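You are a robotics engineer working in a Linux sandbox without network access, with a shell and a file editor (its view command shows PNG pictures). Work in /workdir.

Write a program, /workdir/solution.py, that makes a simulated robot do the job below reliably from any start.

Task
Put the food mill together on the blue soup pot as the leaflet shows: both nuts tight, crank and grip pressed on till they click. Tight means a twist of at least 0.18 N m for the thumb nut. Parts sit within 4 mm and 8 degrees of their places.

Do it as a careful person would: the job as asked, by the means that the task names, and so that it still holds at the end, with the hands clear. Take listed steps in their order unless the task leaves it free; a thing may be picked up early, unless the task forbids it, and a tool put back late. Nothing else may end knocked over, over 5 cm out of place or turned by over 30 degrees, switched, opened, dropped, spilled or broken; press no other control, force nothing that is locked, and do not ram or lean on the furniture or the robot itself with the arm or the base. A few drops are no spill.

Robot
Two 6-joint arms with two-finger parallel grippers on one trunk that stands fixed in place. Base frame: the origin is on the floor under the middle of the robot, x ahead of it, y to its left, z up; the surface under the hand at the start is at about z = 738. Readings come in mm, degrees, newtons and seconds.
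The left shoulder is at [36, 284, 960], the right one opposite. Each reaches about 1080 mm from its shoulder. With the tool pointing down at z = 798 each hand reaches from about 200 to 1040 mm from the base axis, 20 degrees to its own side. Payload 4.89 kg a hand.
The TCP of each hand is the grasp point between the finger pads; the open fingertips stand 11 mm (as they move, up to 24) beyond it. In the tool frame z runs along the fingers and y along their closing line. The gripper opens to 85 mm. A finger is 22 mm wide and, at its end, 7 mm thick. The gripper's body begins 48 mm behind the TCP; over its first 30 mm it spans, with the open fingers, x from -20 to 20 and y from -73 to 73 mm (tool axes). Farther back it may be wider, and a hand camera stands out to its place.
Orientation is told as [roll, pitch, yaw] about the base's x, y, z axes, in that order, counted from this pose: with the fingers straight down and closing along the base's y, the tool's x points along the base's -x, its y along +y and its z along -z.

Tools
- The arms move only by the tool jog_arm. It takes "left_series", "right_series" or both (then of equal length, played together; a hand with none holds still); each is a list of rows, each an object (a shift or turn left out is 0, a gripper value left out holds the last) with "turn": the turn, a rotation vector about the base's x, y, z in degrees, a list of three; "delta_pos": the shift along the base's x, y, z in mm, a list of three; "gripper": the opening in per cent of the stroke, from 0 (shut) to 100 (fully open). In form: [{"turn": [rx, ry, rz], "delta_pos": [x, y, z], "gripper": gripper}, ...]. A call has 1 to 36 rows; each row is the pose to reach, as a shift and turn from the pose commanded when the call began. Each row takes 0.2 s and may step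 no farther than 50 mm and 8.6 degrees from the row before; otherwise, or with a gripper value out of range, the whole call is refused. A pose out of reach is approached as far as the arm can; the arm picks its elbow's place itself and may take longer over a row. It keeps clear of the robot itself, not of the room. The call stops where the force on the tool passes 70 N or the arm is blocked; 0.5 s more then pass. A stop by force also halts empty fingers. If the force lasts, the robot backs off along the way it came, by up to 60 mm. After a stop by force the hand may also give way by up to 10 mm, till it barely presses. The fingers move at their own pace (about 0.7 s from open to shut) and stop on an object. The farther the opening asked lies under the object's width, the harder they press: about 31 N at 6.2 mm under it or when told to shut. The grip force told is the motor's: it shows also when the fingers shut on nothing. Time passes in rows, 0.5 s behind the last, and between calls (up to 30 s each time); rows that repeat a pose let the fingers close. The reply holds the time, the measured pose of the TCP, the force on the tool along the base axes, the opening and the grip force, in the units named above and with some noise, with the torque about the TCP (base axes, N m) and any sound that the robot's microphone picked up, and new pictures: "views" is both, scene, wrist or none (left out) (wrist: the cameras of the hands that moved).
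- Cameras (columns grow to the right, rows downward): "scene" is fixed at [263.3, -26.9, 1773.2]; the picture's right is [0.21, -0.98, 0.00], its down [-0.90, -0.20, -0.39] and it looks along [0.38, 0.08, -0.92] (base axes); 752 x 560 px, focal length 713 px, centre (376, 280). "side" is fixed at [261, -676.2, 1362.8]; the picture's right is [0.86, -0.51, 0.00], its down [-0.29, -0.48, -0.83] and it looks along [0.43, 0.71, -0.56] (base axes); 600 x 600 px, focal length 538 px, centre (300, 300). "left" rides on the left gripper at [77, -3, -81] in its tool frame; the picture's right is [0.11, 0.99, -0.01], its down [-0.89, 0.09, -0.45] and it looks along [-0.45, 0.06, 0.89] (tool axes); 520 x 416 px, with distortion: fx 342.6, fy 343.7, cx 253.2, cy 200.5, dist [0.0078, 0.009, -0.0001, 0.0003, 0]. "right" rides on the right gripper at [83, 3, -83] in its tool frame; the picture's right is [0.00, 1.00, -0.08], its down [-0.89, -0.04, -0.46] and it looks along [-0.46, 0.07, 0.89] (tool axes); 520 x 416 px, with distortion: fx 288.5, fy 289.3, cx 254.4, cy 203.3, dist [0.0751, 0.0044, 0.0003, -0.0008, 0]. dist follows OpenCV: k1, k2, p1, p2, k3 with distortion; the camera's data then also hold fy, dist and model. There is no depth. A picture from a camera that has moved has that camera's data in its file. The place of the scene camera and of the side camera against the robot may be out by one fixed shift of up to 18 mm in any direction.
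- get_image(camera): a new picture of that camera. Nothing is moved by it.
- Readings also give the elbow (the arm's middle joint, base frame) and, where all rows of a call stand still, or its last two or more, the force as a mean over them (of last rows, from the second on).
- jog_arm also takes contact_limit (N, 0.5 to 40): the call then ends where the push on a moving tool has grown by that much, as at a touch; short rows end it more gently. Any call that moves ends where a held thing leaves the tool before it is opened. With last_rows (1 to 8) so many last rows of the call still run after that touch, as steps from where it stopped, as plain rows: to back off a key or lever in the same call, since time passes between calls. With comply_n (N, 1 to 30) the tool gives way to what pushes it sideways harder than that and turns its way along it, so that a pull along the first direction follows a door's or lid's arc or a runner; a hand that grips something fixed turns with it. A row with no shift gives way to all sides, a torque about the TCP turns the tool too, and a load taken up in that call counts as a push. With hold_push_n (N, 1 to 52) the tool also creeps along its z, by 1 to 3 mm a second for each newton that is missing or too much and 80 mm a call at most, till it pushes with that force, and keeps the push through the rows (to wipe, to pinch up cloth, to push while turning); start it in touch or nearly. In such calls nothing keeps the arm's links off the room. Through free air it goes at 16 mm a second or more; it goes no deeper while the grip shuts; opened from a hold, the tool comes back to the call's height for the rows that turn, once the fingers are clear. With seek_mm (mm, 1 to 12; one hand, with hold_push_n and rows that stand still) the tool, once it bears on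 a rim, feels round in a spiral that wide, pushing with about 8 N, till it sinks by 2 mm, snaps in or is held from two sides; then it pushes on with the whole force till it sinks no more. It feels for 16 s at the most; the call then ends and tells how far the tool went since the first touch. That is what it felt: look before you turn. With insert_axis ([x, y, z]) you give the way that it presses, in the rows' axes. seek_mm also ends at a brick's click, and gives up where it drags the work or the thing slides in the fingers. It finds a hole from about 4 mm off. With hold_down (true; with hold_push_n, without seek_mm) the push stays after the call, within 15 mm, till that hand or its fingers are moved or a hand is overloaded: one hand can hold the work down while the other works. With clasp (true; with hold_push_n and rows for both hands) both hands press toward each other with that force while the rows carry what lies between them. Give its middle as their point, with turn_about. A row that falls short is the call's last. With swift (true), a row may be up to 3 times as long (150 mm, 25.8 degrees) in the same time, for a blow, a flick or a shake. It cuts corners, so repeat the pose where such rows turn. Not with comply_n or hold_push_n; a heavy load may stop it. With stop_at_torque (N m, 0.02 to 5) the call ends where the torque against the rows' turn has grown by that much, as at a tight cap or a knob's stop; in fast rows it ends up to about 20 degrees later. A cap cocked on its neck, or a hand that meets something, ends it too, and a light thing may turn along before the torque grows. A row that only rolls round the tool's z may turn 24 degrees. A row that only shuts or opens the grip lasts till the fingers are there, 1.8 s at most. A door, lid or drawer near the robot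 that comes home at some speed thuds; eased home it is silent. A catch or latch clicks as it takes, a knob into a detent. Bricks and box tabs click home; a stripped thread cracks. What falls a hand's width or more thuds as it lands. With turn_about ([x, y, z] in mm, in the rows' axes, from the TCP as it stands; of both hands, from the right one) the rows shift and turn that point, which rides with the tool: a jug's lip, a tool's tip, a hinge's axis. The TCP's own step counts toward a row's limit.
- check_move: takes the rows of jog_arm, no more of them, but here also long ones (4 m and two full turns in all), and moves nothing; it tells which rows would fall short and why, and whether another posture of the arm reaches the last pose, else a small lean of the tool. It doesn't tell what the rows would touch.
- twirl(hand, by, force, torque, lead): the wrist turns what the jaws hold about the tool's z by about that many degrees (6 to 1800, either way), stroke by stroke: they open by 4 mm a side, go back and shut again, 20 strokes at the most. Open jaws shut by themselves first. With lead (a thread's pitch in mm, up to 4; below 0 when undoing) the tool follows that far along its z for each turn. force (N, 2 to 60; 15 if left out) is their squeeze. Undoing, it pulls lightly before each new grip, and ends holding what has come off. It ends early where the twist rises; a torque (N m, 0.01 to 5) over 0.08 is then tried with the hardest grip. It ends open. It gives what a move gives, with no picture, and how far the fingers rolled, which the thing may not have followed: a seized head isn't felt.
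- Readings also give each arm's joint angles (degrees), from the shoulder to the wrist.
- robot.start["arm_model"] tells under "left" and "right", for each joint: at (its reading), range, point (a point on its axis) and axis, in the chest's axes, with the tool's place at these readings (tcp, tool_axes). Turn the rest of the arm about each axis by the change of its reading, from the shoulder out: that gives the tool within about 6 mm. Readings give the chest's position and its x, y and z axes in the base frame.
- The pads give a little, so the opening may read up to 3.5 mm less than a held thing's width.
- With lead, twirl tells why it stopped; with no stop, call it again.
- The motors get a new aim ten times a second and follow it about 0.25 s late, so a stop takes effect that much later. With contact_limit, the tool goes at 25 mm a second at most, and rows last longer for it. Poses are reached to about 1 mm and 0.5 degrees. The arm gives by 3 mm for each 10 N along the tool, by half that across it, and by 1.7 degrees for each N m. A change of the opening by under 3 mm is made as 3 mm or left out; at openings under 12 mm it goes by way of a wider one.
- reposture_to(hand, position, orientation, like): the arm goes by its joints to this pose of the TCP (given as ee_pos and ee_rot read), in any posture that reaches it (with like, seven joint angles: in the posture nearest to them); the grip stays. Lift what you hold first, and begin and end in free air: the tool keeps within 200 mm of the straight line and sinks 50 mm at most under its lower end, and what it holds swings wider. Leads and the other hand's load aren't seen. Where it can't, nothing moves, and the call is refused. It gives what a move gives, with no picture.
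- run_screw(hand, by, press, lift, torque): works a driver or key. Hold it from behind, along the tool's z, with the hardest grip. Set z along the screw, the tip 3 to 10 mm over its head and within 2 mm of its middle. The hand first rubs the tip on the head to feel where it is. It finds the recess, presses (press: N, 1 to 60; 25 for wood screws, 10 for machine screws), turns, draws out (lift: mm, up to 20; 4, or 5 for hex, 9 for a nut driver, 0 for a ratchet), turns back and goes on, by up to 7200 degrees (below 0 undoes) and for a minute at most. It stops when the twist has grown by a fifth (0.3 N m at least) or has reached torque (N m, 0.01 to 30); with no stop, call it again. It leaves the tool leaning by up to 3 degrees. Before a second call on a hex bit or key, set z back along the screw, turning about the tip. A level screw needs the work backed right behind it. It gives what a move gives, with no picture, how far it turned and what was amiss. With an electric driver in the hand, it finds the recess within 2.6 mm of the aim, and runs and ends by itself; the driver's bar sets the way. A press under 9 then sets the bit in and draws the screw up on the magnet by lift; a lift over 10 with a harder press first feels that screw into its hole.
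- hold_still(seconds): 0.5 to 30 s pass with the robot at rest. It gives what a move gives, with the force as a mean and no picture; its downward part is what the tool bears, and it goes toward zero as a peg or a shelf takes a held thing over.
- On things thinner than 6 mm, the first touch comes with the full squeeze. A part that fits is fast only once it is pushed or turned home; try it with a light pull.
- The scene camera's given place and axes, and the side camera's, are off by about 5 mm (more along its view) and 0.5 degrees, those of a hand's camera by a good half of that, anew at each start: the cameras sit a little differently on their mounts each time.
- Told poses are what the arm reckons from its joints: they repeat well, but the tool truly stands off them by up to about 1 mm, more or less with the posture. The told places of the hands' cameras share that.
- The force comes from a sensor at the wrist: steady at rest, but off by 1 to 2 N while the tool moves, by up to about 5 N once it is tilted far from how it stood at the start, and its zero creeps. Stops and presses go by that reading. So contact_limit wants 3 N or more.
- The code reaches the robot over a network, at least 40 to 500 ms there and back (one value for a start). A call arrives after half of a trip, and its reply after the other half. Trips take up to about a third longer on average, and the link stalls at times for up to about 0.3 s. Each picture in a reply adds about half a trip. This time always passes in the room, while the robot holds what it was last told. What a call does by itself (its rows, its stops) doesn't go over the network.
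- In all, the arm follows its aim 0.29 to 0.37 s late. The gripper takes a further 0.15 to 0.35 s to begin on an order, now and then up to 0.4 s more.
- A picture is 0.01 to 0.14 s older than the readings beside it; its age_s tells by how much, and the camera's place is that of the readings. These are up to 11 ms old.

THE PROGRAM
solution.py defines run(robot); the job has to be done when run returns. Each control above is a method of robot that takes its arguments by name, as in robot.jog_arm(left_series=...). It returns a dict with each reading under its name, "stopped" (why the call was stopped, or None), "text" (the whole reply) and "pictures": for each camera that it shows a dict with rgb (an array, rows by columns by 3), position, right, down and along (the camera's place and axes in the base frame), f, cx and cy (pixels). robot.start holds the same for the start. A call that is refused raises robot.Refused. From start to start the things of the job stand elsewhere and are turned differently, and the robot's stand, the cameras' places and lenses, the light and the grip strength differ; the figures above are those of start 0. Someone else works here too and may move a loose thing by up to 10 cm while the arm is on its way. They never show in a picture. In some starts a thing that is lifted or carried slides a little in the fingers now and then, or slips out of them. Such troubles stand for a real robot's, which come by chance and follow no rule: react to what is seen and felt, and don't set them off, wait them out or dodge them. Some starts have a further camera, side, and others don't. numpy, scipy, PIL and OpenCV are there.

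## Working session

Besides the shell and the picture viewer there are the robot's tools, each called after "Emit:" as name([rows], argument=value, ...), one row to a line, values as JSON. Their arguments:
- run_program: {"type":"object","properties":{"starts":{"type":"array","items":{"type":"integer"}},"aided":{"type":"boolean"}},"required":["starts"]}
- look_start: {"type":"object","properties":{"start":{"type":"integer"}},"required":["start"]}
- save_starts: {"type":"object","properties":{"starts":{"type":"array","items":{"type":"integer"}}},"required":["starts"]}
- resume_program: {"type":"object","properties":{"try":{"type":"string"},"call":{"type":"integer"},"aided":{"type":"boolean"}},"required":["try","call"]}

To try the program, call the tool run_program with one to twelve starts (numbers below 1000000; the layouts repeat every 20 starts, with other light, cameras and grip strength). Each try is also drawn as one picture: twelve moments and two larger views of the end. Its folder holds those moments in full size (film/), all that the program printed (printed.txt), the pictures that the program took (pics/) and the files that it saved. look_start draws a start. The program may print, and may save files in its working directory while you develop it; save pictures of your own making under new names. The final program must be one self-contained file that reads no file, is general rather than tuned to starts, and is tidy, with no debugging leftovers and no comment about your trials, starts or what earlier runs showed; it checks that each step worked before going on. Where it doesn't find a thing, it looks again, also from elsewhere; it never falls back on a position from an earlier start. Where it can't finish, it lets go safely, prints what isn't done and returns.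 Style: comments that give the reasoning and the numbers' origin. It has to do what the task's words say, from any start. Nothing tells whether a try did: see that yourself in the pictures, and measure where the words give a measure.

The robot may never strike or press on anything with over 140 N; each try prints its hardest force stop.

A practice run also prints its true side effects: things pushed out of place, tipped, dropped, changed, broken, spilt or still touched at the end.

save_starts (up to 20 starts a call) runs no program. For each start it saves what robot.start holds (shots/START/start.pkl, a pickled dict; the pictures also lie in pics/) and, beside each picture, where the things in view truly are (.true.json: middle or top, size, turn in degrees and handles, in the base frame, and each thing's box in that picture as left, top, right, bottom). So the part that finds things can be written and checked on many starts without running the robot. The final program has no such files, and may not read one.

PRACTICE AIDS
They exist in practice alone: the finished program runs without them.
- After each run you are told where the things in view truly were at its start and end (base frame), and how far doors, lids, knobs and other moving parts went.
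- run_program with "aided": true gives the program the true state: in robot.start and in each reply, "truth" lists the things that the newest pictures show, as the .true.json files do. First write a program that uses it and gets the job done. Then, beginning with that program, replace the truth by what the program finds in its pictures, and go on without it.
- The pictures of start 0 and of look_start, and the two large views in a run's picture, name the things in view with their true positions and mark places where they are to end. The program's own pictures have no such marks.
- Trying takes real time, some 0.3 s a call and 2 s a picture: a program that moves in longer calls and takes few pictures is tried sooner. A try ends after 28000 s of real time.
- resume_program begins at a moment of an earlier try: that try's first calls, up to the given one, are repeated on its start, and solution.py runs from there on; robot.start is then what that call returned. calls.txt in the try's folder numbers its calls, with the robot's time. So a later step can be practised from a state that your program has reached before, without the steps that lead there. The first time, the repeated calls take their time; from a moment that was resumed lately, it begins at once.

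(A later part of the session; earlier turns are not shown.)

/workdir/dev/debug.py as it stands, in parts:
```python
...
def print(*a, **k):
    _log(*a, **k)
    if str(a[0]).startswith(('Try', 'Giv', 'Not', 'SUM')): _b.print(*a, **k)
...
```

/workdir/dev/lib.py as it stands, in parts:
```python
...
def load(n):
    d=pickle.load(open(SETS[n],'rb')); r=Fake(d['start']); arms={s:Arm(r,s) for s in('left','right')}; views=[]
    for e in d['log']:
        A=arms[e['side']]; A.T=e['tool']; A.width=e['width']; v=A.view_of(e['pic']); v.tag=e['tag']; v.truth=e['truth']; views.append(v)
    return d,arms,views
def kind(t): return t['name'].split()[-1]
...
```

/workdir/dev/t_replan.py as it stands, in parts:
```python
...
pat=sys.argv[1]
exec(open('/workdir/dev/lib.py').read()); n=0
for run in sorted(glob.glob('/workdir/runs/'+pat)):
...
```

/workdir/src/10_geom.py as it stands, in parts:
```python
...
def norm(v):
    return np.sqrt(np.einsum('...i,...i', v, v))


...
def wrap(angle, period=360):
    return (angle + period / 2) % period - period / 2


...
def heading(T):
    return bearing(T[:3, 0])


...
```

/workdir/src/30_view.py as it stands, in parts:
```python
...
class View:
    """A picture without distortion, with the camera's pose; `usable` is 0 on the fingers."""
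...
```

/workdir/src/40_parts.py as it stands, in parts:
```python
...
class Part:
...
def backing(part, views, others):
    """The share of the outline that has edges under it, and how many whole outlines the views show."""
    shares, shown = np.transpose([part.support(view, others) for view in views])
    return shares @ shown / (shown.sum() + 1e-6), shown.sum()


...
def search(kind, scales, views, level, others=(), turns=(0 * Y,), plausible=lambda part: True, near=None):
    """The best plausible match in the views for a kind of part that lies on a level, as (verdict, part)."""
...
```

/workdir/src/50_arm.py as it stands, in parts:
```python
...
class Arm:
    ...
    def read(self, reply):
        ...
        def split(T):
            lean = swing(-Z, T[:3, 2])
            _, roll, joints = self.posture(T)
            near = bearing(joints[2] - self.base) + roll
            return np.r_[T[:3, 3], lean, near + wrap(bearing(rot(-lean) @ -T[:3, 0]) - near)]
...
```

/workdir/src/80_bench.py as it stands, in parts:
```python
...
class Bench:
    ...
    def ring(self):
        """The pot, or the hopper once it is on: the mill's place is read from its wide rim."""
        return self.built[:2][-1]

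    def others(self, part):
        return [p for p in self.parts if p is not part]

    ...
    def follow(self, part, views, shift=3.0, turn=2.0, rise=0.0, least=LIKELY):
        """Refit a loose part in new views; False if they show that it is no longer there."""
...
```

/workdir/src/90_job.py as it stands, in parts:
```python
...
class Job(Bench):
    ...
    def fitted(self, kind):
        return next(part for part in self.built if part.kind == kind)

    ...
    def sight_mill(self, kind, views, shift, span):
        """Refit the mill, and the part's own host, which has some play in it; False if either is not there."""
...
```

Emit:
run_program(starts=[198,199,200,201,202,203,204,205,206,207])

```text
start 198: the program ran to its end; ended at 1562 s after 478 calls; force stops 0; side effects: none; picture: runs/031_start198/film.png
truly, at the start (base frame, mm): blue soup pot middle [683.0, -100.0, 776.0], turned 9.0 degrees; mill hopper middle [675.0, 189.0, 787.0], turned 120.0 degrees; sieve disc middle [618.0, -256.0, 759.0], turned 2.0 degrees; mill paddle middle [783.0, -479.0, 785.0], turned -4.0 degrees; mill spring middle [654.0, 312.0, 762.0], turned 41.0 degrees; bridge bar middle [494.0, -342.0, 753.0], turned 151.0 degrees; thumb nut middle [702.0, -363.0, 756.0], turned 111.0 degrees; thumb nut middle [564.0, -486.0, 746.0], turned 74.0 degrees; mill crank middle [501.0, -486.0, 751.0], turned -78.0 degrees; red crank grip middle [519.0, 196.0, 762.0], turned -46.0 degrees; beech board middle [643.0, 199.0, 744.0], turned -90.0 degrees; cherry board middle [634.0, -324.0, 744.0], turned -96.0 degrees
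truly, at the end (base frame, mm): blue soup pot middle [685.0, -100.0, 776.0], turned 9.0 degrees; mill hopper middle [680.0, -69.0, 822.0], turned -172.0 degrees; sieve disc middle [686.0, -100.0, 797.0], turned 30.0 degrees; mill paddle middle [686.0, -100.0, 831.0], turned 13.0 degrees; mill spring middle [685.0, -99.0, 828.0], turned 25.0 degrees; bridge bar middle [684.0, -100.0, 847.0], turned -172.0 degrees; thumb nut middle [773.0, -87.0, 859.0], turned 102.0 degrees; thumb nut middle [595.0, -113.0, 859.0], turned 85.0 degrees; mill crank middle [659.0, -104.0, 874.0], turned -171.0 degrees; red crank grip middle [631.0, -108.0, 890.0], turned 44.0 degrees
The hopper is on.
The disc is on.
The paddle is on.
The spring is on.
The bar is on.
The nut took a twist of 0.30 N m.
The nut is on.
The nut took a twist of 0.28 N m.
The nut is on.
The crank is on.
The grip is on.
The mill is 2.4 mm and 3.0 degrees off its place on the pot.
The mill is 0.4 mm and 0.4 degrees off its place on the pot.
The crank is 0.6 degrees off the bar.

start 199: the program ran to its end; ended at 1522 s after 562 calls; force stops 0; side effects: none; picture: runs/031_start199/film.png
truly, at the start (base frame, mm): blue soup pot middle [805.0, 43.0, 772.0], turned -4.0 degrees; mill hopper middle [789.0, 282.0, 783.0], turned -58.0 degrees; sieve disc middle [853.0, -133.0, 756.0], turned 116.0 degrees; mill paddle middle [884.0, -369.0, 782.0], turned -40.0 degrees; mill spring middle [601.0, 228.0, 759.0], turned -4.0 degrees; bridge bar middle [631.0, -264.0, 750.0], turned 127.0 degrees; thumb nut middle [877.0, -248.0, 753.0], turned -121.0 degrees; thumb nut middle [631.0, -366.0, 753.0], turned 144.0 degrees; mill crank middle [699.0, -151.0, 758.0], turned 160.0 degrees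; red crank grip middle [610.0, 345.0, 758.0], turned -106.0 degrees; cherry board middle [760.0, -228.0, 741.0], turned -81.0 degrees; beech board middle [732.0, 298.0, 741.0], turned -76.0 degrees
truly, at the end (base frame, mm): blue soup pot middle [776.0, 40.0, 772.0], turned -5.0 degrees; mill hopper middle [777.0, 69.0, 818.0], turned 176.0 degrees; sieve disc middle [776.0, 38.0, 793.0], turned 125.0 degrees; mill paddle middle [777.0, 38.0, 827.0], turned -1.0 degrees; mill spring middle [777.0, 38.0, 824.0], turned -23.0 degrees; bridge bar middle [776.0, 39.0, 843.0], turned 175.0 degrees; thumb nut middle [687.0, 45.0, 855.0], turned 112.0 degrees; thumb nut middle [863.0, 32.0, 855.0], turned 78.0 degrees; mill crank middle [751.0, 40.0, 869.0], turned 176.0 degrees; red crank grip middle [723.0, 42.0, 885.0], turned -151.0 degrees
The hopper is on.
The disc is on.
The paddle is on.
The spring is on.
The bar is on.
The nut took a twist of 0.33 N m.
The nut is on.
The nut took a twist of 0.32 N m.
The nut is on.
The crank is on.
Trying again: the grip has slipped out of the fingers.
The grip is on.
The mill is 3.1 mm and 5.2 degrees off its place on the pot.
The mill is 1.3 mm and 0.5 degrees off its place on the pot.
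The crank is 0.4 degrees off the bar.

start 200: the program ran to its end; ended at 1556 s after 499 calls; force stops 0; side effects: none; picture: runs/031_start200/film.png
truly, at the start (base frame, mm): blue soup pot middle [696.0, 70.0, 773.0], turned -76.0 degrees; mill hopper middle [782.0, 299.0, 784.0], turned -59.0 degrees; sieve disc middle [761.0, -155.0, 758.0], turned 48.0 degrees; mill paddle middle [817.0, -295.0, 788.0], turned -127.0 degrees; mill spring middle [604.0, 324.0, 761.0], turned 63.0 degrees; bridge bar middle [648.0, -174.0, 753.0], turned 99.0 degrees; thumb nut middle [681.0, -345.0, 747.0], turned 98.0 degrees; thumb nut middle [726.0, -263.0, 755.0], turned -77.0 degrees; mill crank middle [549.0, -176.0, 760.0], turned 7.0 degrees; red crank grip middle [662.0, 420.0, 761.0], turned 169.0 degrees; beech board middle [737.0, 300.0, 743.0], turned -103.0 degrees; cherry board middle [688.0, -208.0, 743.0], turned -94.0 degrees
truly, at the end (base frame, mm): blue soup pot middle [696.0, 70.0, 773.0], turned -74.0 degrees; mill hopper middle [667.0, 62.0, 817.0], turned -75.0 degrees; sieve disc middle [696.0, 70.0, 793.0], turned 68.0 degrees; mill paddle middle [696.0, 71.0, 826.0], turned -66.0 degrees; mill spring middle [696.0, 72.0, 823.0], turned 63.0 degrees; bridge bar middle [696.0, 70.0, 841.0], turned 106.0 degrees; thumb nut middle [718.0, -13.0, 852.0], turned 38.0 degrees; thumb nut middle [673.0, 152.0, 852.0], turned 2.0 degrees; mill crank middle [704.0, 47.0, 866.0], turned -72.0 degrees; red crank grip middle [712.0, 21.0, 882.0], turned 158.0 degrees
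The hopper is on.
The disc is on.
The paddle is on.
Trying again: the spring has slipped out of the fingers.
The spring is on.
The bar is on.
The nut took a twist of 0.27 N m.
The nut is on.
The nut took a twist of 0.27 N m.
The nut is on.
The crank is on.
The grip is on.
The mill is 2.0 mm and 6.4 degrees off its place on the pot.
The mill is 0.6 mm and 0.6 degrees off its place on the pot.
The crank is 2.4 degrees off the bar.

start 201: the program ran to its end; ended at 1414 s after 529 calls; force stops 0; side effects: none; picture: runs/031_start201/film.png
truly, at the start (base frame, mm): blue soup pot middle [805.0, 35.0, 786.0], turned -153.0 degrees; mill hopper middle [863.0, 388.0, 796.0], turned 110.0 degrees; sieve disc middle [947.0, -153.0, 767.0], turned 151.0 degrees; mill paddle middle [1054.0, -338.0, 791.0], turned 44.0 degrees; mill spring middle [713.0, 381.0, 771.0], turned -103.0 degrees; bridge bar middle [835.0, -324.0, 762.0], turned 91.0 degrees; thumb nut middle [917.0, -385.0, 755.0], turned -150.0 degrees; thumb nut middle [757.0, -377.0, 755.0], turned 70.0 degrees; mill crank middle [797.0, -169.0, 769.0], turned -42.0 degrees; red crank grip middle [783.0, 229.0, 770.0], turned -23.0 degrees; cherry board middle [878.0, -210.0, 752.0], turned -91.0 degrees; beech board middle [857.0, 274.0, 752.0], turned -81.0 degrees
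truly, at the end (base frame, mm): blue soup pot middle [803.0, 34.0, 786.0], turned -153.0 degrees; mill hopper middle [816.0, 4.0, 833.0], turned 27.0 degrees; sieve disc middle [803.0, 33.0, 807.0], turned 135.0 degrees; mill paddle middle [802.0, 32.0, 843.0], turned 27.0 degrees; mill spring middle [802.0, 32.0, 840.0], turned -135.0 degrees; bridge bar middle [802.0, 34.0, 859.0], turned -153.0 degrees; thumb nut middle [719.0, -8.0, 872.0], turned 121.0 degrees; thumb nut middle [885.0, 75.0, 872.0], turned 35.0 degrees; mill crank middle [826.0, 45.0, 887.0], turned 27.0 degrees; red crank grip middle [853.0, 58.0, 904.0], turned 46.0 degrees
The hopper is on.
The disc is on.
The paddle is on.
The spring is on.
The bar is on.
The nut took a twist of 0.29 N m.
The nut is on.
The nut took a twist of 0.29 N m.
The nut is on.
The crank is on.
The grip is on.
The mill is 2.8 mm and 3.8 degrees off its place on the pot.
The mill is 0.7 mm and 0.2 degrees off its place on the pot.
The crank is 0.2 degrees off the bar.

start 202: the program ran to its end; ended at 1219 s after 469 calls; force stops 0; side effects: none; picture: runs/031_start202/film.png
truly, at the start (base frame, mm): blue soup pot middle [687.0, 89.0, 788.0], turned -167.0 degrees; mill hopper middle [673.0, 458.0, 799.0], turned 35.0 degrees; sieve disc middle [711.0, -64.0, 769.0], turned -137.0 degrees; mill paddle middle [792.0, -234.0, 803.0], turned -176.0 degrees; mill spring middle [505.0, 342.0, 773.0], turned 115.0 degrees; bridge bar middle [614.0, -150.0, 764.0], turned -83.0 degrees; thumb nut middle [517.0, -84.0, 766.0], turned 41.0 degrees; thumb nut middle [497.0, -136.0, 766.0], turned 98.0 degrees; mill crank middle [529.0, -326.0, 762.0], turned 155.0 degrees; red crank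 grip middle [762.0, 281.0, 772.0], turned 164.0 degrees; cherry board middle [644.0, -143.0, 754.0], turned -86.0 degrees; beech board middle [637.0, 366.0, 754.0], turned -81.0 degrees; food mill leaflet middle [921.0, 97.0, 873.0], turned -89.0 degrees
truly, at the end (base frame, mm): blue soup pot middle [687.0, 89.0, 788.0], turned -167.0 degrees; mill hopper middle [679.0, 120.0, 837.0], turned -167.0 degrees; sieve disc middle [686.0, 87.0, 810.0], turned 150.0 degrees; mill paddle middle [687.0, 88.0, 847.0], turned -167.0 degrees; mill spring middle [686.0, 88.0, 844.0], turned 95.0 degrees; bridge bar middle [686.0, 88.0, 864.0], turned -167.0 degrees; thumb nut middle [779.0, 108.0, 877.0], turned -24.0 degrees; thumb nut middle [593.0, 67.0, 877.0], turned -20.0 degrees; mill crank middle [659.0, 82.0, 892.0], turned -168.0 degrees; red crank grip middle [630.0, 76.0, 909.0], turned 164.0 degrees
The hopper is on.
The disc is on.
The paddle is on.
The spring is on.
The bar is on.
The nut took a twist of 0.34 N m.
The nut is on.
The nut took a twist of 0.31 N m.
The nut is on.
The crank is on.
The grip is on.
The mill is 3.6 mm and 5.7 degrees off its place on the pot.
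The mill is 1.3 mm and 1.0 degrees off its place on the pot.
The crank is 0.3 degrees off the bar.

start 203: the program ran to its end; ended at 1483 s after 537 calls; force stops 0; side effects: none; picture: runs/031_start203/film.png
truly, at the start (base frame, mm): blue soup pot middle [791.0, 25.0, 779.0], turned -106.0 degrees; mill hopper middle [837.0, 358.0, 789.0], turned 163.0 degrees; sieve disc middle [834.0, -174.0, 762.0], turned 15.0 degrees; mill paddle middle [896.0, -372.0, 789.0], turned -117.0 degrees; mill spring middle [652.0, 374.0, 765.0], turned 70.0 degrees; bridge bar middle [718.0, -241.0, 757.0], turned -81.0 degrees; thumb nut middle [657.0, -379.0, 750.0], turned 79.0 degrees; thumb nut middle [672.0, -337.0, 760.0], turned -153.0 degrees; mill crank middle [631.0, -187.0, 764.0], turned -60.0 degrees; red crank grip middle [630.0, 239.0, 765.0], turned -152.0 degrees; cherry board middle [748.0, -220.0, 748.0], turned -88.0 degrees; beech board middle [772.0, 303.0, 748.0], turned -102.0 degrees
truly, at the end (base frame, mm): blue soup pot middle [790.0, 25.0, 779.0], turned -105.0 degrees; mill hopper middle [820.0, 18.0, 824.0], turned 77.0 degrees; sieve disc middle [791.0, 26.0, 799.0], turned 32.0 degrees; mill paddle middle [791.0, 25.0, 833.0], turned -107.0 degrees; mill spring middle [790.0, 26.0, 830.0], turned 48.0 degrees; bridge bar middle [791.0, 26.0, 848.0], turned 77.0 degrees; thumb nut middle [771.0, -59.0, 860.0], turned 64.0 degrees; thumb nut middle [811.0, 110.0, 860.0], turned -52.0 degrees; mill crank middle [798.0, 49.0, 874.0], turned 74.0 degrees; red crank grip middle [805.0, 76.0, 890.0], turned -158.0 degrees
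The hopper is on.
The disc is on.
The paddle is on.
The spring is on.
The bar is on.
The nut took a twist of 0.27 N m.
The nut is on.
The nut took a twist of 0.27 N m.
The nut is on.
The crank is on.
The grip is on.
The mill is 2.6 mm and 7.2 degrees off its place on the pot.
The mill is 1.4 mm and 1.8 degrees off its place on the pot.
The mill is 0.8 mm and 0.2 degrees off its place on the pot.
The crank is 2.7 degrees off the bar.

start 204: the program ran to its end; ended at 1466 s after 482 calls; force stops 0; side effects: none; picture: runs/031_start204/film.png
truly, at the start (base frame, mm): blue soup pot middle [638.0, -14.0, 769.0], turned -143.0 degrees; mill hopper middle [683.0, -286.0, 780.0], turned 11.0 degrees; sieve disc middle [787.0, 289.0, 753.0], turned 75.0 degrees; mill paddle middle [778.0, 123.0, 784.0], turned 2.0 degrees; mill spring middle [575.0, -315.0, 756.0], turned -39.0 degrees; bridge bar middle [712.0, 252.0, 748.0], turned 92.0 degrees; thumb nut middle [648.0, 229.0, 750.0], turned 61.0 degrees; thumb nut middle [520.0, -295.0, 740.0], turned 153.0 degrees; mill crank middle [647.0, 297.0, 755.0], turned 50.0 degrees; red crank grip middle [544.0, 172.0, 745.0], turned 126.0 degrees; beech board middle [688.0, -335.0, 738.0], turned -85.0 degrees; food mill leaflet middle [969.0, -50.0, 864.0], turned -92.0 degrees; cherry board middle [719.0, 232.0, 738.0], turned -90.0 degrees
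truly, at the end (base frame, mm): blue soup pot middle [638.0, -13.0, 769.0], turned -143.0 degrees; mill hopper middle [657.0, -38.0, 813.0], turned 37.0 degrees; sieve disc middle [638.0, -13.0, 789.0], turned 54.0 degrees; mill paddle middle [638.0, -14.0, 823.0], turned 35.0 degrees; mill spring middle [637.0, -14.0, 820.0], turned -26.0 degrees; bridge bar middle [638.0, -14.0, 838.0], turned -143.0 degrees; thumb nut middle [708.0, 39.0, 850.0], turned -85.0 degrees; thumb nut middle [569.0, -67.0, 850.0], turned -4.0 degrees; mill crank middle [658.0, 2.0, 864.0], turned 36.0 degrees; red crank grip middle [681.0, 18.0, 880.0], turned 158.0 degrees
The hopper is on.
The disc is on.
The paddle is on.
The spring is on.
The bar is on.
The nut took a twist of 0.26 N m.
The nut is on.
The nut took a twist of 0.30 N m.
The nut is on.
The crank is on.
The grip is on.
The mill is 2.2 mm and 5.3 degrees off its place on the pot.
The mill is 0.9 mm and 0.7 degrees off its place on the pot.
The crank is 1.1 degrees off the bar.

start 205: the program ran to its end; ended at 1375 s after 480 calls; force stops 0; side effects: none; picture: runs/031_start205/film.png
truly, at the start (base frame, mm): blue soup pot middle [547.0, 139.0, 770.0], turned -99.0 degrees; mill hopper middle [605.0, 429.0, 780.0], turned -109.0 degrees; sieve disc middle [666.0, -22.0, 753.0], turned -53.0 degrees; mill paddle middle [748.0, -175.0, 784.0], turned -33.0 degrees; mill spring middle [469.0, 314.0, 756.0], turned -26.0 degrees; bridge bar middle [502.0, -265.0, 746.0], turned -87.0 degrees; thumb nut middle [492.0, -37.0, 750.0], turned 4.0 degrees; thumb nut middle [548.0, -269.0, 740.0], turned 94.0 degrees; mill crank middle [633.0, -283.0, 745.0], turned -177.0 degrees; red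 crank grip middle [479.0, 365.0, 755.0], turned -81.0 degrees; cherry board middle [618.0, -111.0, 738.0], turned -81.0 degrees; beech board middle [593.0, 385.0, 738.0], turned -88.0 degrees; food mill leaflet middle [898.0, 124.0, 857.0], turned -88.0 degrees
truly, at the end (base frame, mm): blue soup pot middle [547.0, 139.0, 770.0], turned -99.0 degrees; mill hopper middle [516.0, 142.0, 816.0], turned -98.0 degrees; sieve disc middle [546.0, 138.0, 791.0], turned -33.0 degrees; mill paddle middle [547.0, 139.0, 825.0], turned 82.0 degrees; mill spring middle [546.0, 139.0, 822.0], turned -52.0 degrees; bridge bar middle [546.0, 138.0, 841.0], turned 82.0 degrees; thumb nut middle [559.0, 227.0, 853.0], turned -36.0 degrees; thumb nut middle [535.0, 49.0, 853.0], turned 51.0 degrees; mill crank middle [543.0, 113.0, 868.0], turned -98.0 degrees; red crank grip middle [539.0, 85.0, 884.0], turned -45.0 degrees; beech board middle [593.0, 385.0, 738.0], turned -88.0 degrees
The hopper is on.
The disc is on.
The paddle is on.
The spring is on.
The bar is on.
The nut took a twist of 0.28 N m.
The nut is on.
The nut took a twist of 0.27 N m.
The nut is on.
The crank is on.
The grip is on.
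The mill is 3.1 mm and 5.5 degrees off its place on the pot.
The mill is 1.1 mm and 1.7 degrees off its place on the pot.
The crank is 0.6 degrees off the bar.

start 206: the program ran to its end; ended at 1205 s after 489 calls; force stops 0; side effects: none; picture: runs/031_start206/film.png
truly, at the start (base frame, mm): blue soup pot middle [612.0, 69.0, 770.0], turned -178.0 degrees; mill hopper middle [794.0, -165.0, 782.0], turned 177.0 degrees; sieve disc middle [808.0, 378.0, 754.0], turned -106.0 degrees; mill paddle middle [595.0, 491.0, 786.0], turned 106.0 degrees; mill spring middle [594.0, -148.0, 757.0], turned 174.0 degrees; bridge bar middle [709.0, 478.0, 748.0], turned -129.0 degrees; thumb nut middle [694.0, 347.0, 751.0], turned 39.0 degrees; thumb nut middle [686.0, -331.0, 751.0], turned -3.0 degrees; mill crank middle [611.0, -272.0, 756.0], turned 15.0 degrees; red crank grip middle [513.0, 355.0, 746.0], turned -65.0 degrees; cherry board middle [693.0, 374.0, 738.0], turned 89.0 degrees; beech board middle [718.0, -228.0, 738.0], turned -103.0 degrees
truly, at the end (base frame, mm): blue soup pot middle [611.0, 69.0, 770.0], turned -178.0 degrees; mill hopper middle [611.0, 100.0, 817.0], turned -178.0 degrees; sieve disc middle [613.0, 69.0, 792.0], turned -141.0 degrees; mill paddle middle [614.0, 69.0, 827.0], turned 4.0 degrees; mill spring middle [613.0, 68.0, 824.0], turned -161.0 degrees; bridge bar middle [613.0, 69.0, 843.0], turned -177.0 degrees; thumb nut middle [521.0, 66.0, 855.0], turned -13.0 degrees; thumb nut middle [704.0, 72.0, 855.0], turned -44.0 degrees; mill crank middle [586.0, 68.0, 870.0], turned -177.0 degrees; red crank grip middle [557.0, 66.0, 887.0], turned 9.0 degrees
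The hopper is on.
Trying again: the disc has been moved.
The disc is on.
The paddle is on.
The spring is on.
The bar is on.
The nut took a twist of 0.30 N m.
The nut is on.
The nut took a twist of 0.26 N m.
The nut is on.
The crank is on.
The grip is on.
The mill is 2.9 mm and 5.4 degrees off its place on the pot.
The mill is 0.7 mm and 0.3 degrees off its place on the pot.
The crank is 1.4 degrees off the bar.

start 207: the program ran to its end; ended at 1352 s after 493 calls; force stops 0; side effects: none; picture: runs/031_start207/film.png
truly, at the start (base frame, mm): blue soup pot middle [699.0, 33.0, 781.0], turned -17.0 degrees; mill hopper middle [777.0, 315.0, 792.0], turned -82.0 degrees; sieve disc middle [783.0, -224.0, 763.0], turned 87.0 degrees; mill paddle middle [787.0, -378.0, 796.0], turned -45.0 degrees; mill spring middle [659.0, 409.0, 766.0], turned 118.0 degrees; bridge bar middle [686.0, -247.0, 757.0], turned -54.0 degrees; thumb nut middle [568.0, -202.0, 760.0], turned -4.0 degrees; thumb nut middle [544.0, -391.0, 750.0], turned -118.0 degrees; mill crank middle [604.0, -323.0, 765.0], turned -168.0 degrees; red crank grip middle [633.0, 275.0, 766.0], turned 162.0 degrees; cherry board middle [707.0, -263.0, 747.0], turned -96.0 degrees; beech board middle [758.0, 291.0, 747.0], turned -95.0 degrees
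truly, at the end (base frame, mm): blue soup pot middle [699.0, 31.0, 781.0], turned -16.0 degrees; mill hopper middle [709.0, 64.0, 828.0], turned 164.0 degrees; sieve disc middle [702.0, 33.0, 802.0], turned 108.0 degrees; mill paddle middle [702.0, 32.0, 838.0], turned -16.0 degrees; mill spring middle [701.0, 32.0, 835.0], turned 60.0 degrees; bridge bar middle [701.0, 33.0, 855.0], turned -16.0 degrees; thumb nut middle [790.0, 7.0, 867.0], turned -85.0 degrees; thumb nut middle [611.0, 58.0, 867.0], turned 177.0 degrees; mill crank middle [676.0, 40.0, 882.0], turned 163.0 degrees; red crank grip middle [648.0, 49.0, 899.0], turned 175.0 degrees
The hopper is on.
The disc is on.
The paddle is on.
The spring is on.
The bar is on.
The nut took a twist of 0.29 N m.
The nut is on.
The nut took a twist of 0.41 N m.
The nut is on.
The crank is on.
The grip is on.
The mill is 3.1 mm and 6.9 degrees off its place on the pot.
The mill is 1.5 mm and 0.1 degrees off its place on the pot.
The mill is 1.1 mm and 0.2 degrees off its place on the pot.
The crank is 1.6 degrees off the bar.
```

```bash
cd /workdir && cmp solution.py final_candidate_1.py && echo same && ls runs/031_start199 runs/031_start199/film && cat > /tmp/e.py <<'E'
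import numpy as np
# reported true end states: pot, hopper, disc, paddle, spring, bar, nut, nut, crank, grip as (x, y, z, turn)
E={198:[(685,-100,776,9),(680,-69,822,-172),(686,-100,797,0),(686,-100,831,13),(685,-99,828,0),(684,-100,847,-172),(773,-87,859,0),(595,-113,859,0),(659,-104,874,-171),(631,-108,890,0)],
199:[(776,40,772,-5),(777,69,818,176),(776,38,793,0),(777,38,827,-1),(777,38,824,0),(776,39,843,175),(687,45,855,0),(863,32,855,0),(751,40,869,176),(723,42,885,0)],
200:[(696,70,773,-74),(667,62,817,-75),(696,70,793,0),(696,71,826,-66),(696,72,823,0),(696,70,841,106),(718,-13,852,0),(673,152,852,0),(704,47,866,-72),(712,21,882,0)],
201:[(803,34,786,-153),(816,4,833,27),(803,33,807,0),(802,32,843,27),(802,32,840,0),(802,34,859,-153),(719,-8,872,0),(885,75,872,0),(826,45,887,27),(853,58,904,0)],
202:[(687,89,788,-167),(679,120,837,-167),(686,87,810,0),(687,88,847,-167),(686,88,844,0),(686,88,864,-167),(779,108,877,0),(593,67,877,0),(659,82,892,-168),(630,76,909,0)],
203:[(790,25,779,-105),(820,18,824,77),(791,26,799,0),(791,25,833,-107),(790,26,830,0),(791,26,848,77),(771,-59,860,0),(811,110,860,0),(798,49,874,74),(805,76,890,0)],
204:[(638,-13,769,-143),(657,-38,813,37),(638,-13,789,0),(638,-14,823,35),(637,-14,820,0),(638,-14,838,-143),(708,39,850,0),(569,-67,850,0),(658,2,864,36),(681,18,880,0)],
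205:[(547,139,770,-99),(516,142,816,-98),(546,138,791,0),(547,139,825,82),(546,139,822,0),(546,138,841,82),(559,227,853,0),(535,49,853,0),(543,113,868,-98),(539,85,884,0)],
206:[(611,69,770,-178),(611,100,817,-178),(613,69,792,0),(614,69,827,4),(613,68,824,0),(613,69,843,-177),(521,66,855,0),(704,72,855,0),(586,68,870,-177),(557,66,887,0)],
207:[(699,31,781,-16),(709,64,828,164),(702,33,802,0),(702,32,838,-16),(701,32,835,0),(701,33,855,-16),(790,7,867,0),(611,58,867,0),(676,40,882,163),(648,49,899,0)]}
w=lambda a,p=180:(a+p/2)%p-p/2
for n,r in E.items():
    pot,hop,disc,pad,spr,bar,n1,n2,cr,gr=map(np.array,r); d=lambda a,b:np.hypot(*(a-b)[:2]); s=d(n1,n2)/184.4
    u=np.array([np.cos(np.radians(hop[3])),np.sin(np.radians(hop[3])),0,0])
    print(n,'bar-pot %.1f | off bar axis: disc %.1f paddle %.1f spring %.1f grip %.1f | turn: hopper %+d bar %+d paddle %+d crank %+d | z nuts %d crank %d grip %d'%(d(bar,pot),d(disc,bar),d(pad,bar),d(spr,bar),d(gr,bar+56*s*u),w(hop[3]-pot[3]),w(bar[3]-hop[3]),w(pad[3]-hop[3]),w(cr[3]-hop[3],360),n1[2]-bar[2],cr[2]-bar[2],gr[2]-bar[2]))
E
python3 /tmp/e.py; for n in 198 199 200 201 202 203 204 205 206 207; do echo -n "$n:$(grep -c -i snap runs/031_start$n/calls.txt) "; done; echo; tail -3 runs/031_start200/calls.txt | cut -c1-200
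```

```text
same
runs/031_start199:
calls.txt
film
film.png
pics
printed.txt
solution.py

runs/031_start199/film:
00_0s.png
01_47s.png
02_87s.png
03_165s.png
04_235s.png
05_331s.png
06_416s.png
07_580s.png
08_880s.png
09_1119s.png
10_1312s.png
11_1522s.png
198 bar-pot 1.0 | off bar axis: disc 2.0 paddle 2.0 spring 1.4 grip 1.2 | turn: hopper -1 bar +0 paddle +5 crank +1 | z nuts 12 crank 27 grip 43
199 bar-pot 1.0 | off bar axis: disc 1.0 paddle 1.4 spring 1.4 grip 0.9 | turn: hopper +1 bar -1 paddle +3 crank +0 | z nuts 12 crank 26 grip 42
200 bar-pot 0.0 | off bar axis: disc 0.0 paddle 1.0 spring 2.0 grip 2.8 | turn: hopper -1 bar +1 paddle +9 crank +3 | z nuts 11 crank 25 grip 41
201 bar-pot 1.0 | off bar axis: disc 1.4 paddle 2.0 spring 2.0 grip 1.8 | turn: hopper +0 bar +0 paddle +0 crank +0 | z nuts 13 crank 28 grip 45
202 bar-pot 1.4 | off bar axis: disc 1.0 paddle 1.0 spring 0.0 grip 1.1 | turn: hopper +0 bar +0 paddle +0 crank -1 | z nuts 13 crank 28 grip 45
203 bar-pot 1.4 | off bar axis: disc 0.0 paddle 1.0 spring 1.0 grip 2.5 | turn: hopper +2 bar +0 paddle -4 crank -3 | z nuts 12 crank 26 grip 42
204 bar-pot 1.0 | off bar axis: disc 1.0 paddle 0.0 spring 1.0 grip 0.6 | turn: hopper +0 bar +0 paddle -2 crank -1 | z nuts 12 crank 26 grip 42
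205 bar-pot 1.4 | off bar axis: disc 0.0 paddle 1.4 spring 1.0 grip 1.2 | turn: hopper +1 bar +0 paddle +0 crank +0 | z nuts 12 crank 27 grip 43
206 bar-pot 2.0 | off bar axis: disc 0.0 paddle 1.0 spring 1.0 grip 1.1 | turn: hopper +0 bar +1 paddle +2 crank +1 | z nuts 12 crank 27 grip 44
207 bar-pot 2.8 | off bar axis: disc 1.0 paddle 1.4 spring 1.0 grip 1.4 | turn: hopper +0 bar +0 paddle +0 crank -1 | z nuts 12 crank 27 grip 44
198:0 199:0 200:0 201:0 202:0 203:0 204:0 205:0 206:0 207:0 
497 1550.0 s get_image
498 1554.5 s jog_arm
499 1555.9 s jog_arm
```

View /workdir/runs/031_start200/film.png

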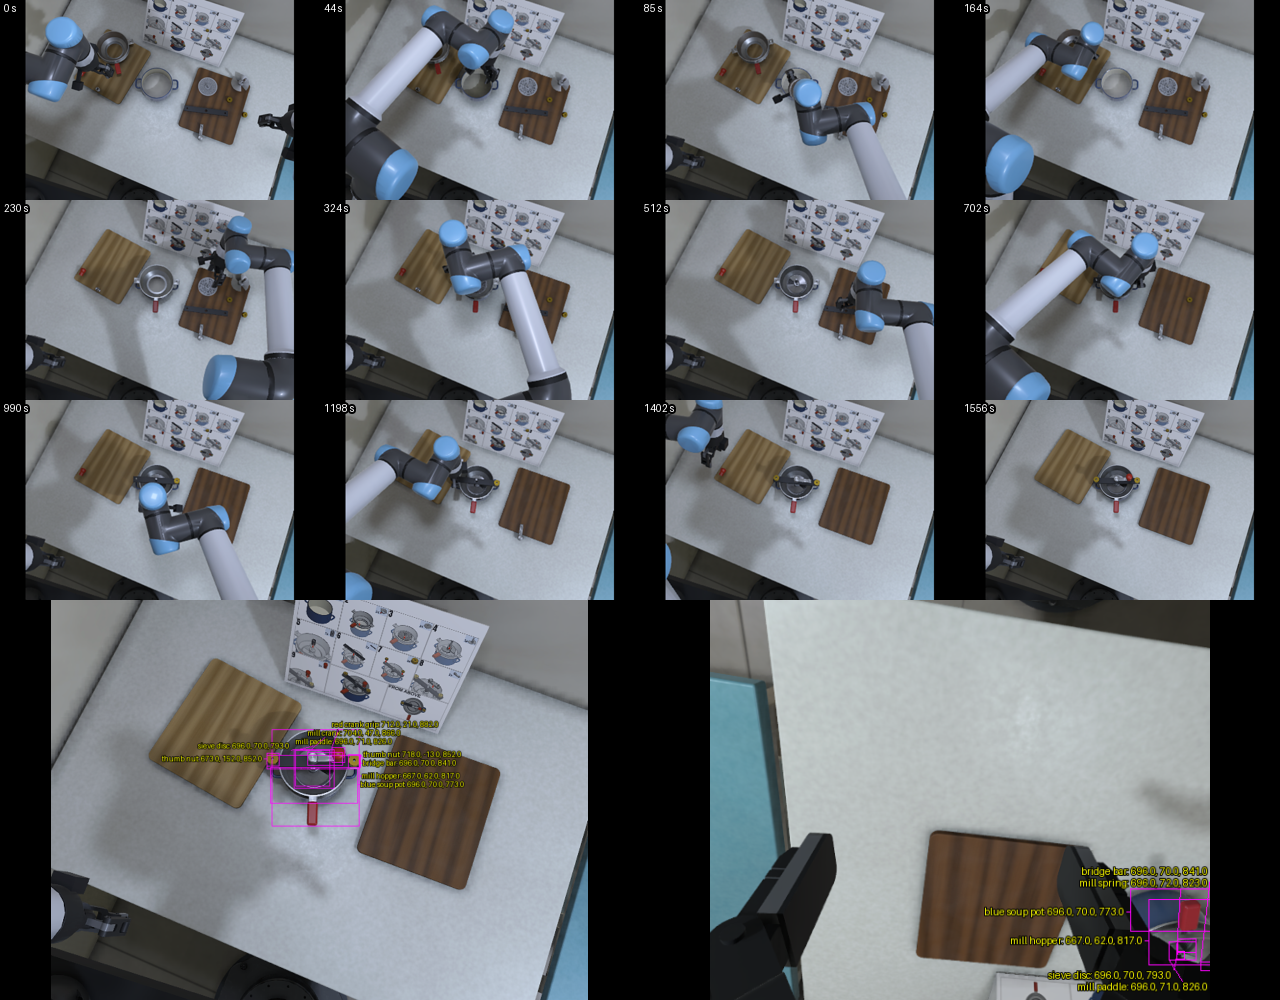

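```bash
cd /workdir; cat > /tmp/q.py <<'E'
exec(open('/workdir/dev/lib.py').read())
for f in sorted(glob.glob('/workdir/runs/028_*/views.pkl')+glob.glob('/workdir/runs/029_*/views.pkl')+glob.glob('/workdir/runs/030_*/views.pkl')):
    d=pickle.load(open(f,'rb')); by={}
    for v in d['views']:
        t={kind(t):t for t in v['truth']}; n=len(v['state']['built'])
        if n>=3 and 'paddle' in t and 'hopper' in t and norm(np.subtract(t['paddle']['centre'],t['hopper']['centre']))<36:
            by.setdefault(n,[]).append(wrap(t['paddle']['yaw']-t['hopper']['yaw'],180))
    print(f.split('/')[3],' '.join('%s %+.0f'%(['','','','padl','sprg','bar','nut','nut','crnk','grip','end'][n],by[n][-1]) for n in sorted(by)))
E
python3 /tmp/q.py
```

```text
028_start172 padl +0 sprg +0 bar +0 nut -1 nut +1 crnk +2 grip +4 end +4
028_start174 padl +1 sprg +1 bar +1 nut +1 nut +1 crnk +1 grip +1 end +1
028_start176 padl -1 sprg -1 bar -1 nut +1 nut +3 crnk +4 grip +4 end +5
028_start179 padl +3 sprg +3 bar +3 nut +0 nut -1 crnk -2 grip +1 end +0
028_start181 padl -1 sprg -1 bar -1 nut -3 nut -2 crnk -1 grip -2 end -3
028_start183 padl -1 sprg -1 bar -1 nut +0 nut -1 crnk -1 grip -2 end -3
029_start173 padl -3 sprg -4 bar -4 nut -4 nut -3 crnk -2 grip -6 end -2
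029_start175 padl +2 sprg +2 bar +2 nut -1 nut -1 crnk -1 grip -1 end -1
029_start177 padl -1 sprg -1 bar -1 nut -1 nut -1 crnk +0 grip +2 end +3
029_start178 padl +0 sprg +0 bar +0 nut +0 nut +1 crnk +0 grip +1 end +1
029_start180 padl -2 sprg -2 bar -2 nut +1 nut +2 crnk +2 grip +5 end +5
029_start182 padl +0 sprg +0 bar +0 nut +0 nut +1 crnk +2 grip +3 end +3
029_start184 padl -1 sprg -1 bar -1 nut -1 nut +1 crnk +1 grip +0 end +0
029_start185 padl +1 sprg +1 bar +1 nut +1 nut +1 crnk +1 grip +4 end +4
029_start186 
029_start187 padl -2 sprg -2 bar -2 nut -2 nut +0 crnk +0 grip -1 end -1
030_start188 padl -2 sprg -2 bar -2 nut -1 nut -1 crnk -1 grip +1 end +1
030_start189 padl +0 sprg +0 bar +0 nut +0 nut +1 crnk +1 grip +1 end +1
030_start190 padl -1 sprg -1 bar +0 nut +0 nut +0 crnk +0 grip +1 end +0
030_start191 padl -2 sprg -2 bar -2 nut -2 nut -1 crnk -1 grip -1 end -2
030_start192 padl +0 sprg +0 bar +0 nut -1 nut +1 crnk +2 grip +1 end +2
030_start193 padl -1 sprg -1 bar -2 nut -1 nut -2 crnk -1 grip -2 end +1
030_start194 padl -2 sprg -2 bar -2 nut -2 nut +0 crnk -1 grip +1 end +0
030_start195 padl +1 sprg +1 bar +1 nut +1 nut +1 crnk +1 grip +0 end -1
030_start196 padl +0 sprg +0 bar +0 nut +2 nut +3 crnk +3 grip +3 end +4
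030_start197 padl +0 sprg +0 bar +0 nut +1 nut -1 crnk -1 grip +1 end +1
```

```bash
cd /workdir && cat > dev/t_paddle.py <<'E'
import re
exec(open('/workdir/dev/lib.py').read())
for f in sorted(glob.glob('/workdir/runs/028_*/views.pkl')+glob.glob('/workdir/runs/029_*/views.pkl')+glob.glob('/workdir/runs/030_*/views.pkl')):
    log=open(f.replace('views.pkl','log.txt')).read(); m=re.search(r'SWING_BACK #(\d+)',log)
    if not m: continue
    d=pickle.load(open(f,'rb')); vs=[v for v in d['views'] if v['call']>int(m[1])][:2]; st=vs[1]['state']
    job=Job.__new__(Job); job.built=[Part(*p) for p in st['built']]; job.loose=[]; V=[]
    for v in vs:
        a=st['arms'][v['side']=='right']; im=cv2.imdecode(v['png'],-1)
        V.append(View(im[...,:3].copy(),im[...,3].copy(),v['K'],v['told'],type('A',(),a)))
    job.sight_mill('grip',V,3,15); p=job.fitted('paddle'); c=job.fitted('crank'); t={kind(t):t for t in vs[1]['truth']}
    off=lambda q,per:wrap(heading(q.T)-heading(job.ring.T),per); b=off(p,180); T0=p.T
    job.follow(p,V,1.5,5); a1=off(p,180); job.follow(p,V,1.5,5)
    print(f.split('/')[3],'paddle true %+.1f believed %+.1f fit %+.1f %+.1f  %.2f/%.2f | crank true %+.1f fit %+.1f'%(wrap(t['paddle']['yaw']-t['hopper']['yaw'],180),b,a1,off(p,180),*backing(p,V,job.others(p)),wrap(t['crank']['yaw']-t['hopper']['yaw']),off(c,360)), re.findall(r'crank is ([\d.]+) deg',log))
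E
python3 dev/t_paddle.py
```

```text
028_start172 paddle true +4.0 believed +4.9 fit +6.3 +6.3  0.86/1.01 | crank true +3.0 fit +2.5 ['2.5']
028_start174 paddle true +1.0 believed +3.0 fit +0.9 +0.9  0.78/0.96 | crank true +0.0 fit -3.0 ['3.0']
028_start176 paddle true +5.0 believed +6.1 fit +8.7 +8.8  0.75/1.18 | crank true +1.0 fit +0.8 ['0.8']
028_start179 paddle true +0.0 believed +1.5 fit +2.0 +2.0  0.83/1.00 | crank true +2.0 fit -1.5 ['1.5']
028_start181 paddle true -3.0 believed +8.1 fit -2.1 -2.4  0.82/1.05 | crank true -2.0 fit -1.9 ['1.9']
028_start183 paddle true -3.0 believed +1.2 fit -0.4 -0.5  0.81/1.08 | crank true -2.0 fit -2.1 ['2.1']
029_start173 paddle true -7.0 believed -1.7 fit -4.9 -4.9  0.73/1.04 | crank true -5.0 fit -5.4 ['5.4', '11.4', '11.7', '11.4', '0.4']
029_start175 paddle true -1.0 believed +0.9 fit -0.1 -0.1  0.81/0.95 | crank true +0.0 fit +0.1 ['0.1']
029_start177 paddle true +3.0 believed +3.2 fit +3.5 +3.6  0.72/1.04 | crank true +2.0 fit +2.1 ['2.1']
029_start178 paddle true +1.0 believed +4.4 fit +3.0 +3.0  0.76/1.00 | crank true +0.0 fit +0.9 ['0.9']
029_start180 paddle true +5.0 believed +1.6 fit +6.1 +6.2  0.81/0.99 | crank true +3.0 fit +2.8 ['2.8']
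029_start182 paddle true +3.0 believed +5.0 fit +3.9 +2.7  0.76/1.02 | crank true +1.0 fit +1.0 ['1.0']
029_start184 paddle true +0.0 believed +2.1 fit +2.3 +2.2  0.80/1.07 | crank true +0.0 fit -0.4 ['0.4']
029_start185 paddle true +4.0 believed +0.3 fit +4.4 +4.4  0.82/0.91 | crank true +3.0 fit +3.7 ['3.7']
029_start187 paddle true -1.0 believed +2.1 fit +1.6 +1.6  0.76/1.06 | crank true -3.0 fit -2.3 ['2.3']
030_start188 paddle true +1.0 believed +3.0 fit +1.1 +1.0  0.78/0.99 | crank true +0.0 fit +0.3 ['0.3']
030_start189 paddle true +1.0 believed +4.0 fit +2.9 +2.9  0.82/1.03 | crank true +0.0 fit -0.2 ['0.2']
030_start190 paddle true +0.0 believed +0.2 fit +1.1 +1.0  0.90/0.95 | crank true +1.0 fit +0.9 ['0.9']
030_start191 paddle true -2.0 believed +1.2 fit -0.6 -0.6  0.82/0.92 | crank true -2.0 fit -1.8 ['1.8']
030_start192 paddle true +2.0 believed +3.2 fit +3.5 +3.5  0.82/1.00 | crank true -1.0 fit -1.3 ['1.3']
030_start193 paddle true -3.0 believed -2.1 fit -3.7 -3.7  0.86/0.92 | crank true -4.0 fit -4.5 ['4.5', '0.3']
030_start194 paddle true +0.0 believed +2.0 fit +2.1 +2.1  0.72/1.07 | crank true +1.0 fit +1.8 ['1.8']
030_start195 paddle true -1.0 believed +3.5 fit +1.8 +1.7  0.82/1.02 | crank true -1.0 fit -0.8 ['0.8']
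030_start196 paddle true +4.0 believed +4.6 fit +7.7 +7.7  0.77/1.20 | crank true +1.0 fit +1.5 ['1.5']
030_start197 paddle true +1.0 believed +0.7 fit +3.1 +3.2  0.84/1.05 | crank true +2.0 fit +2.6 ['2.6']
```

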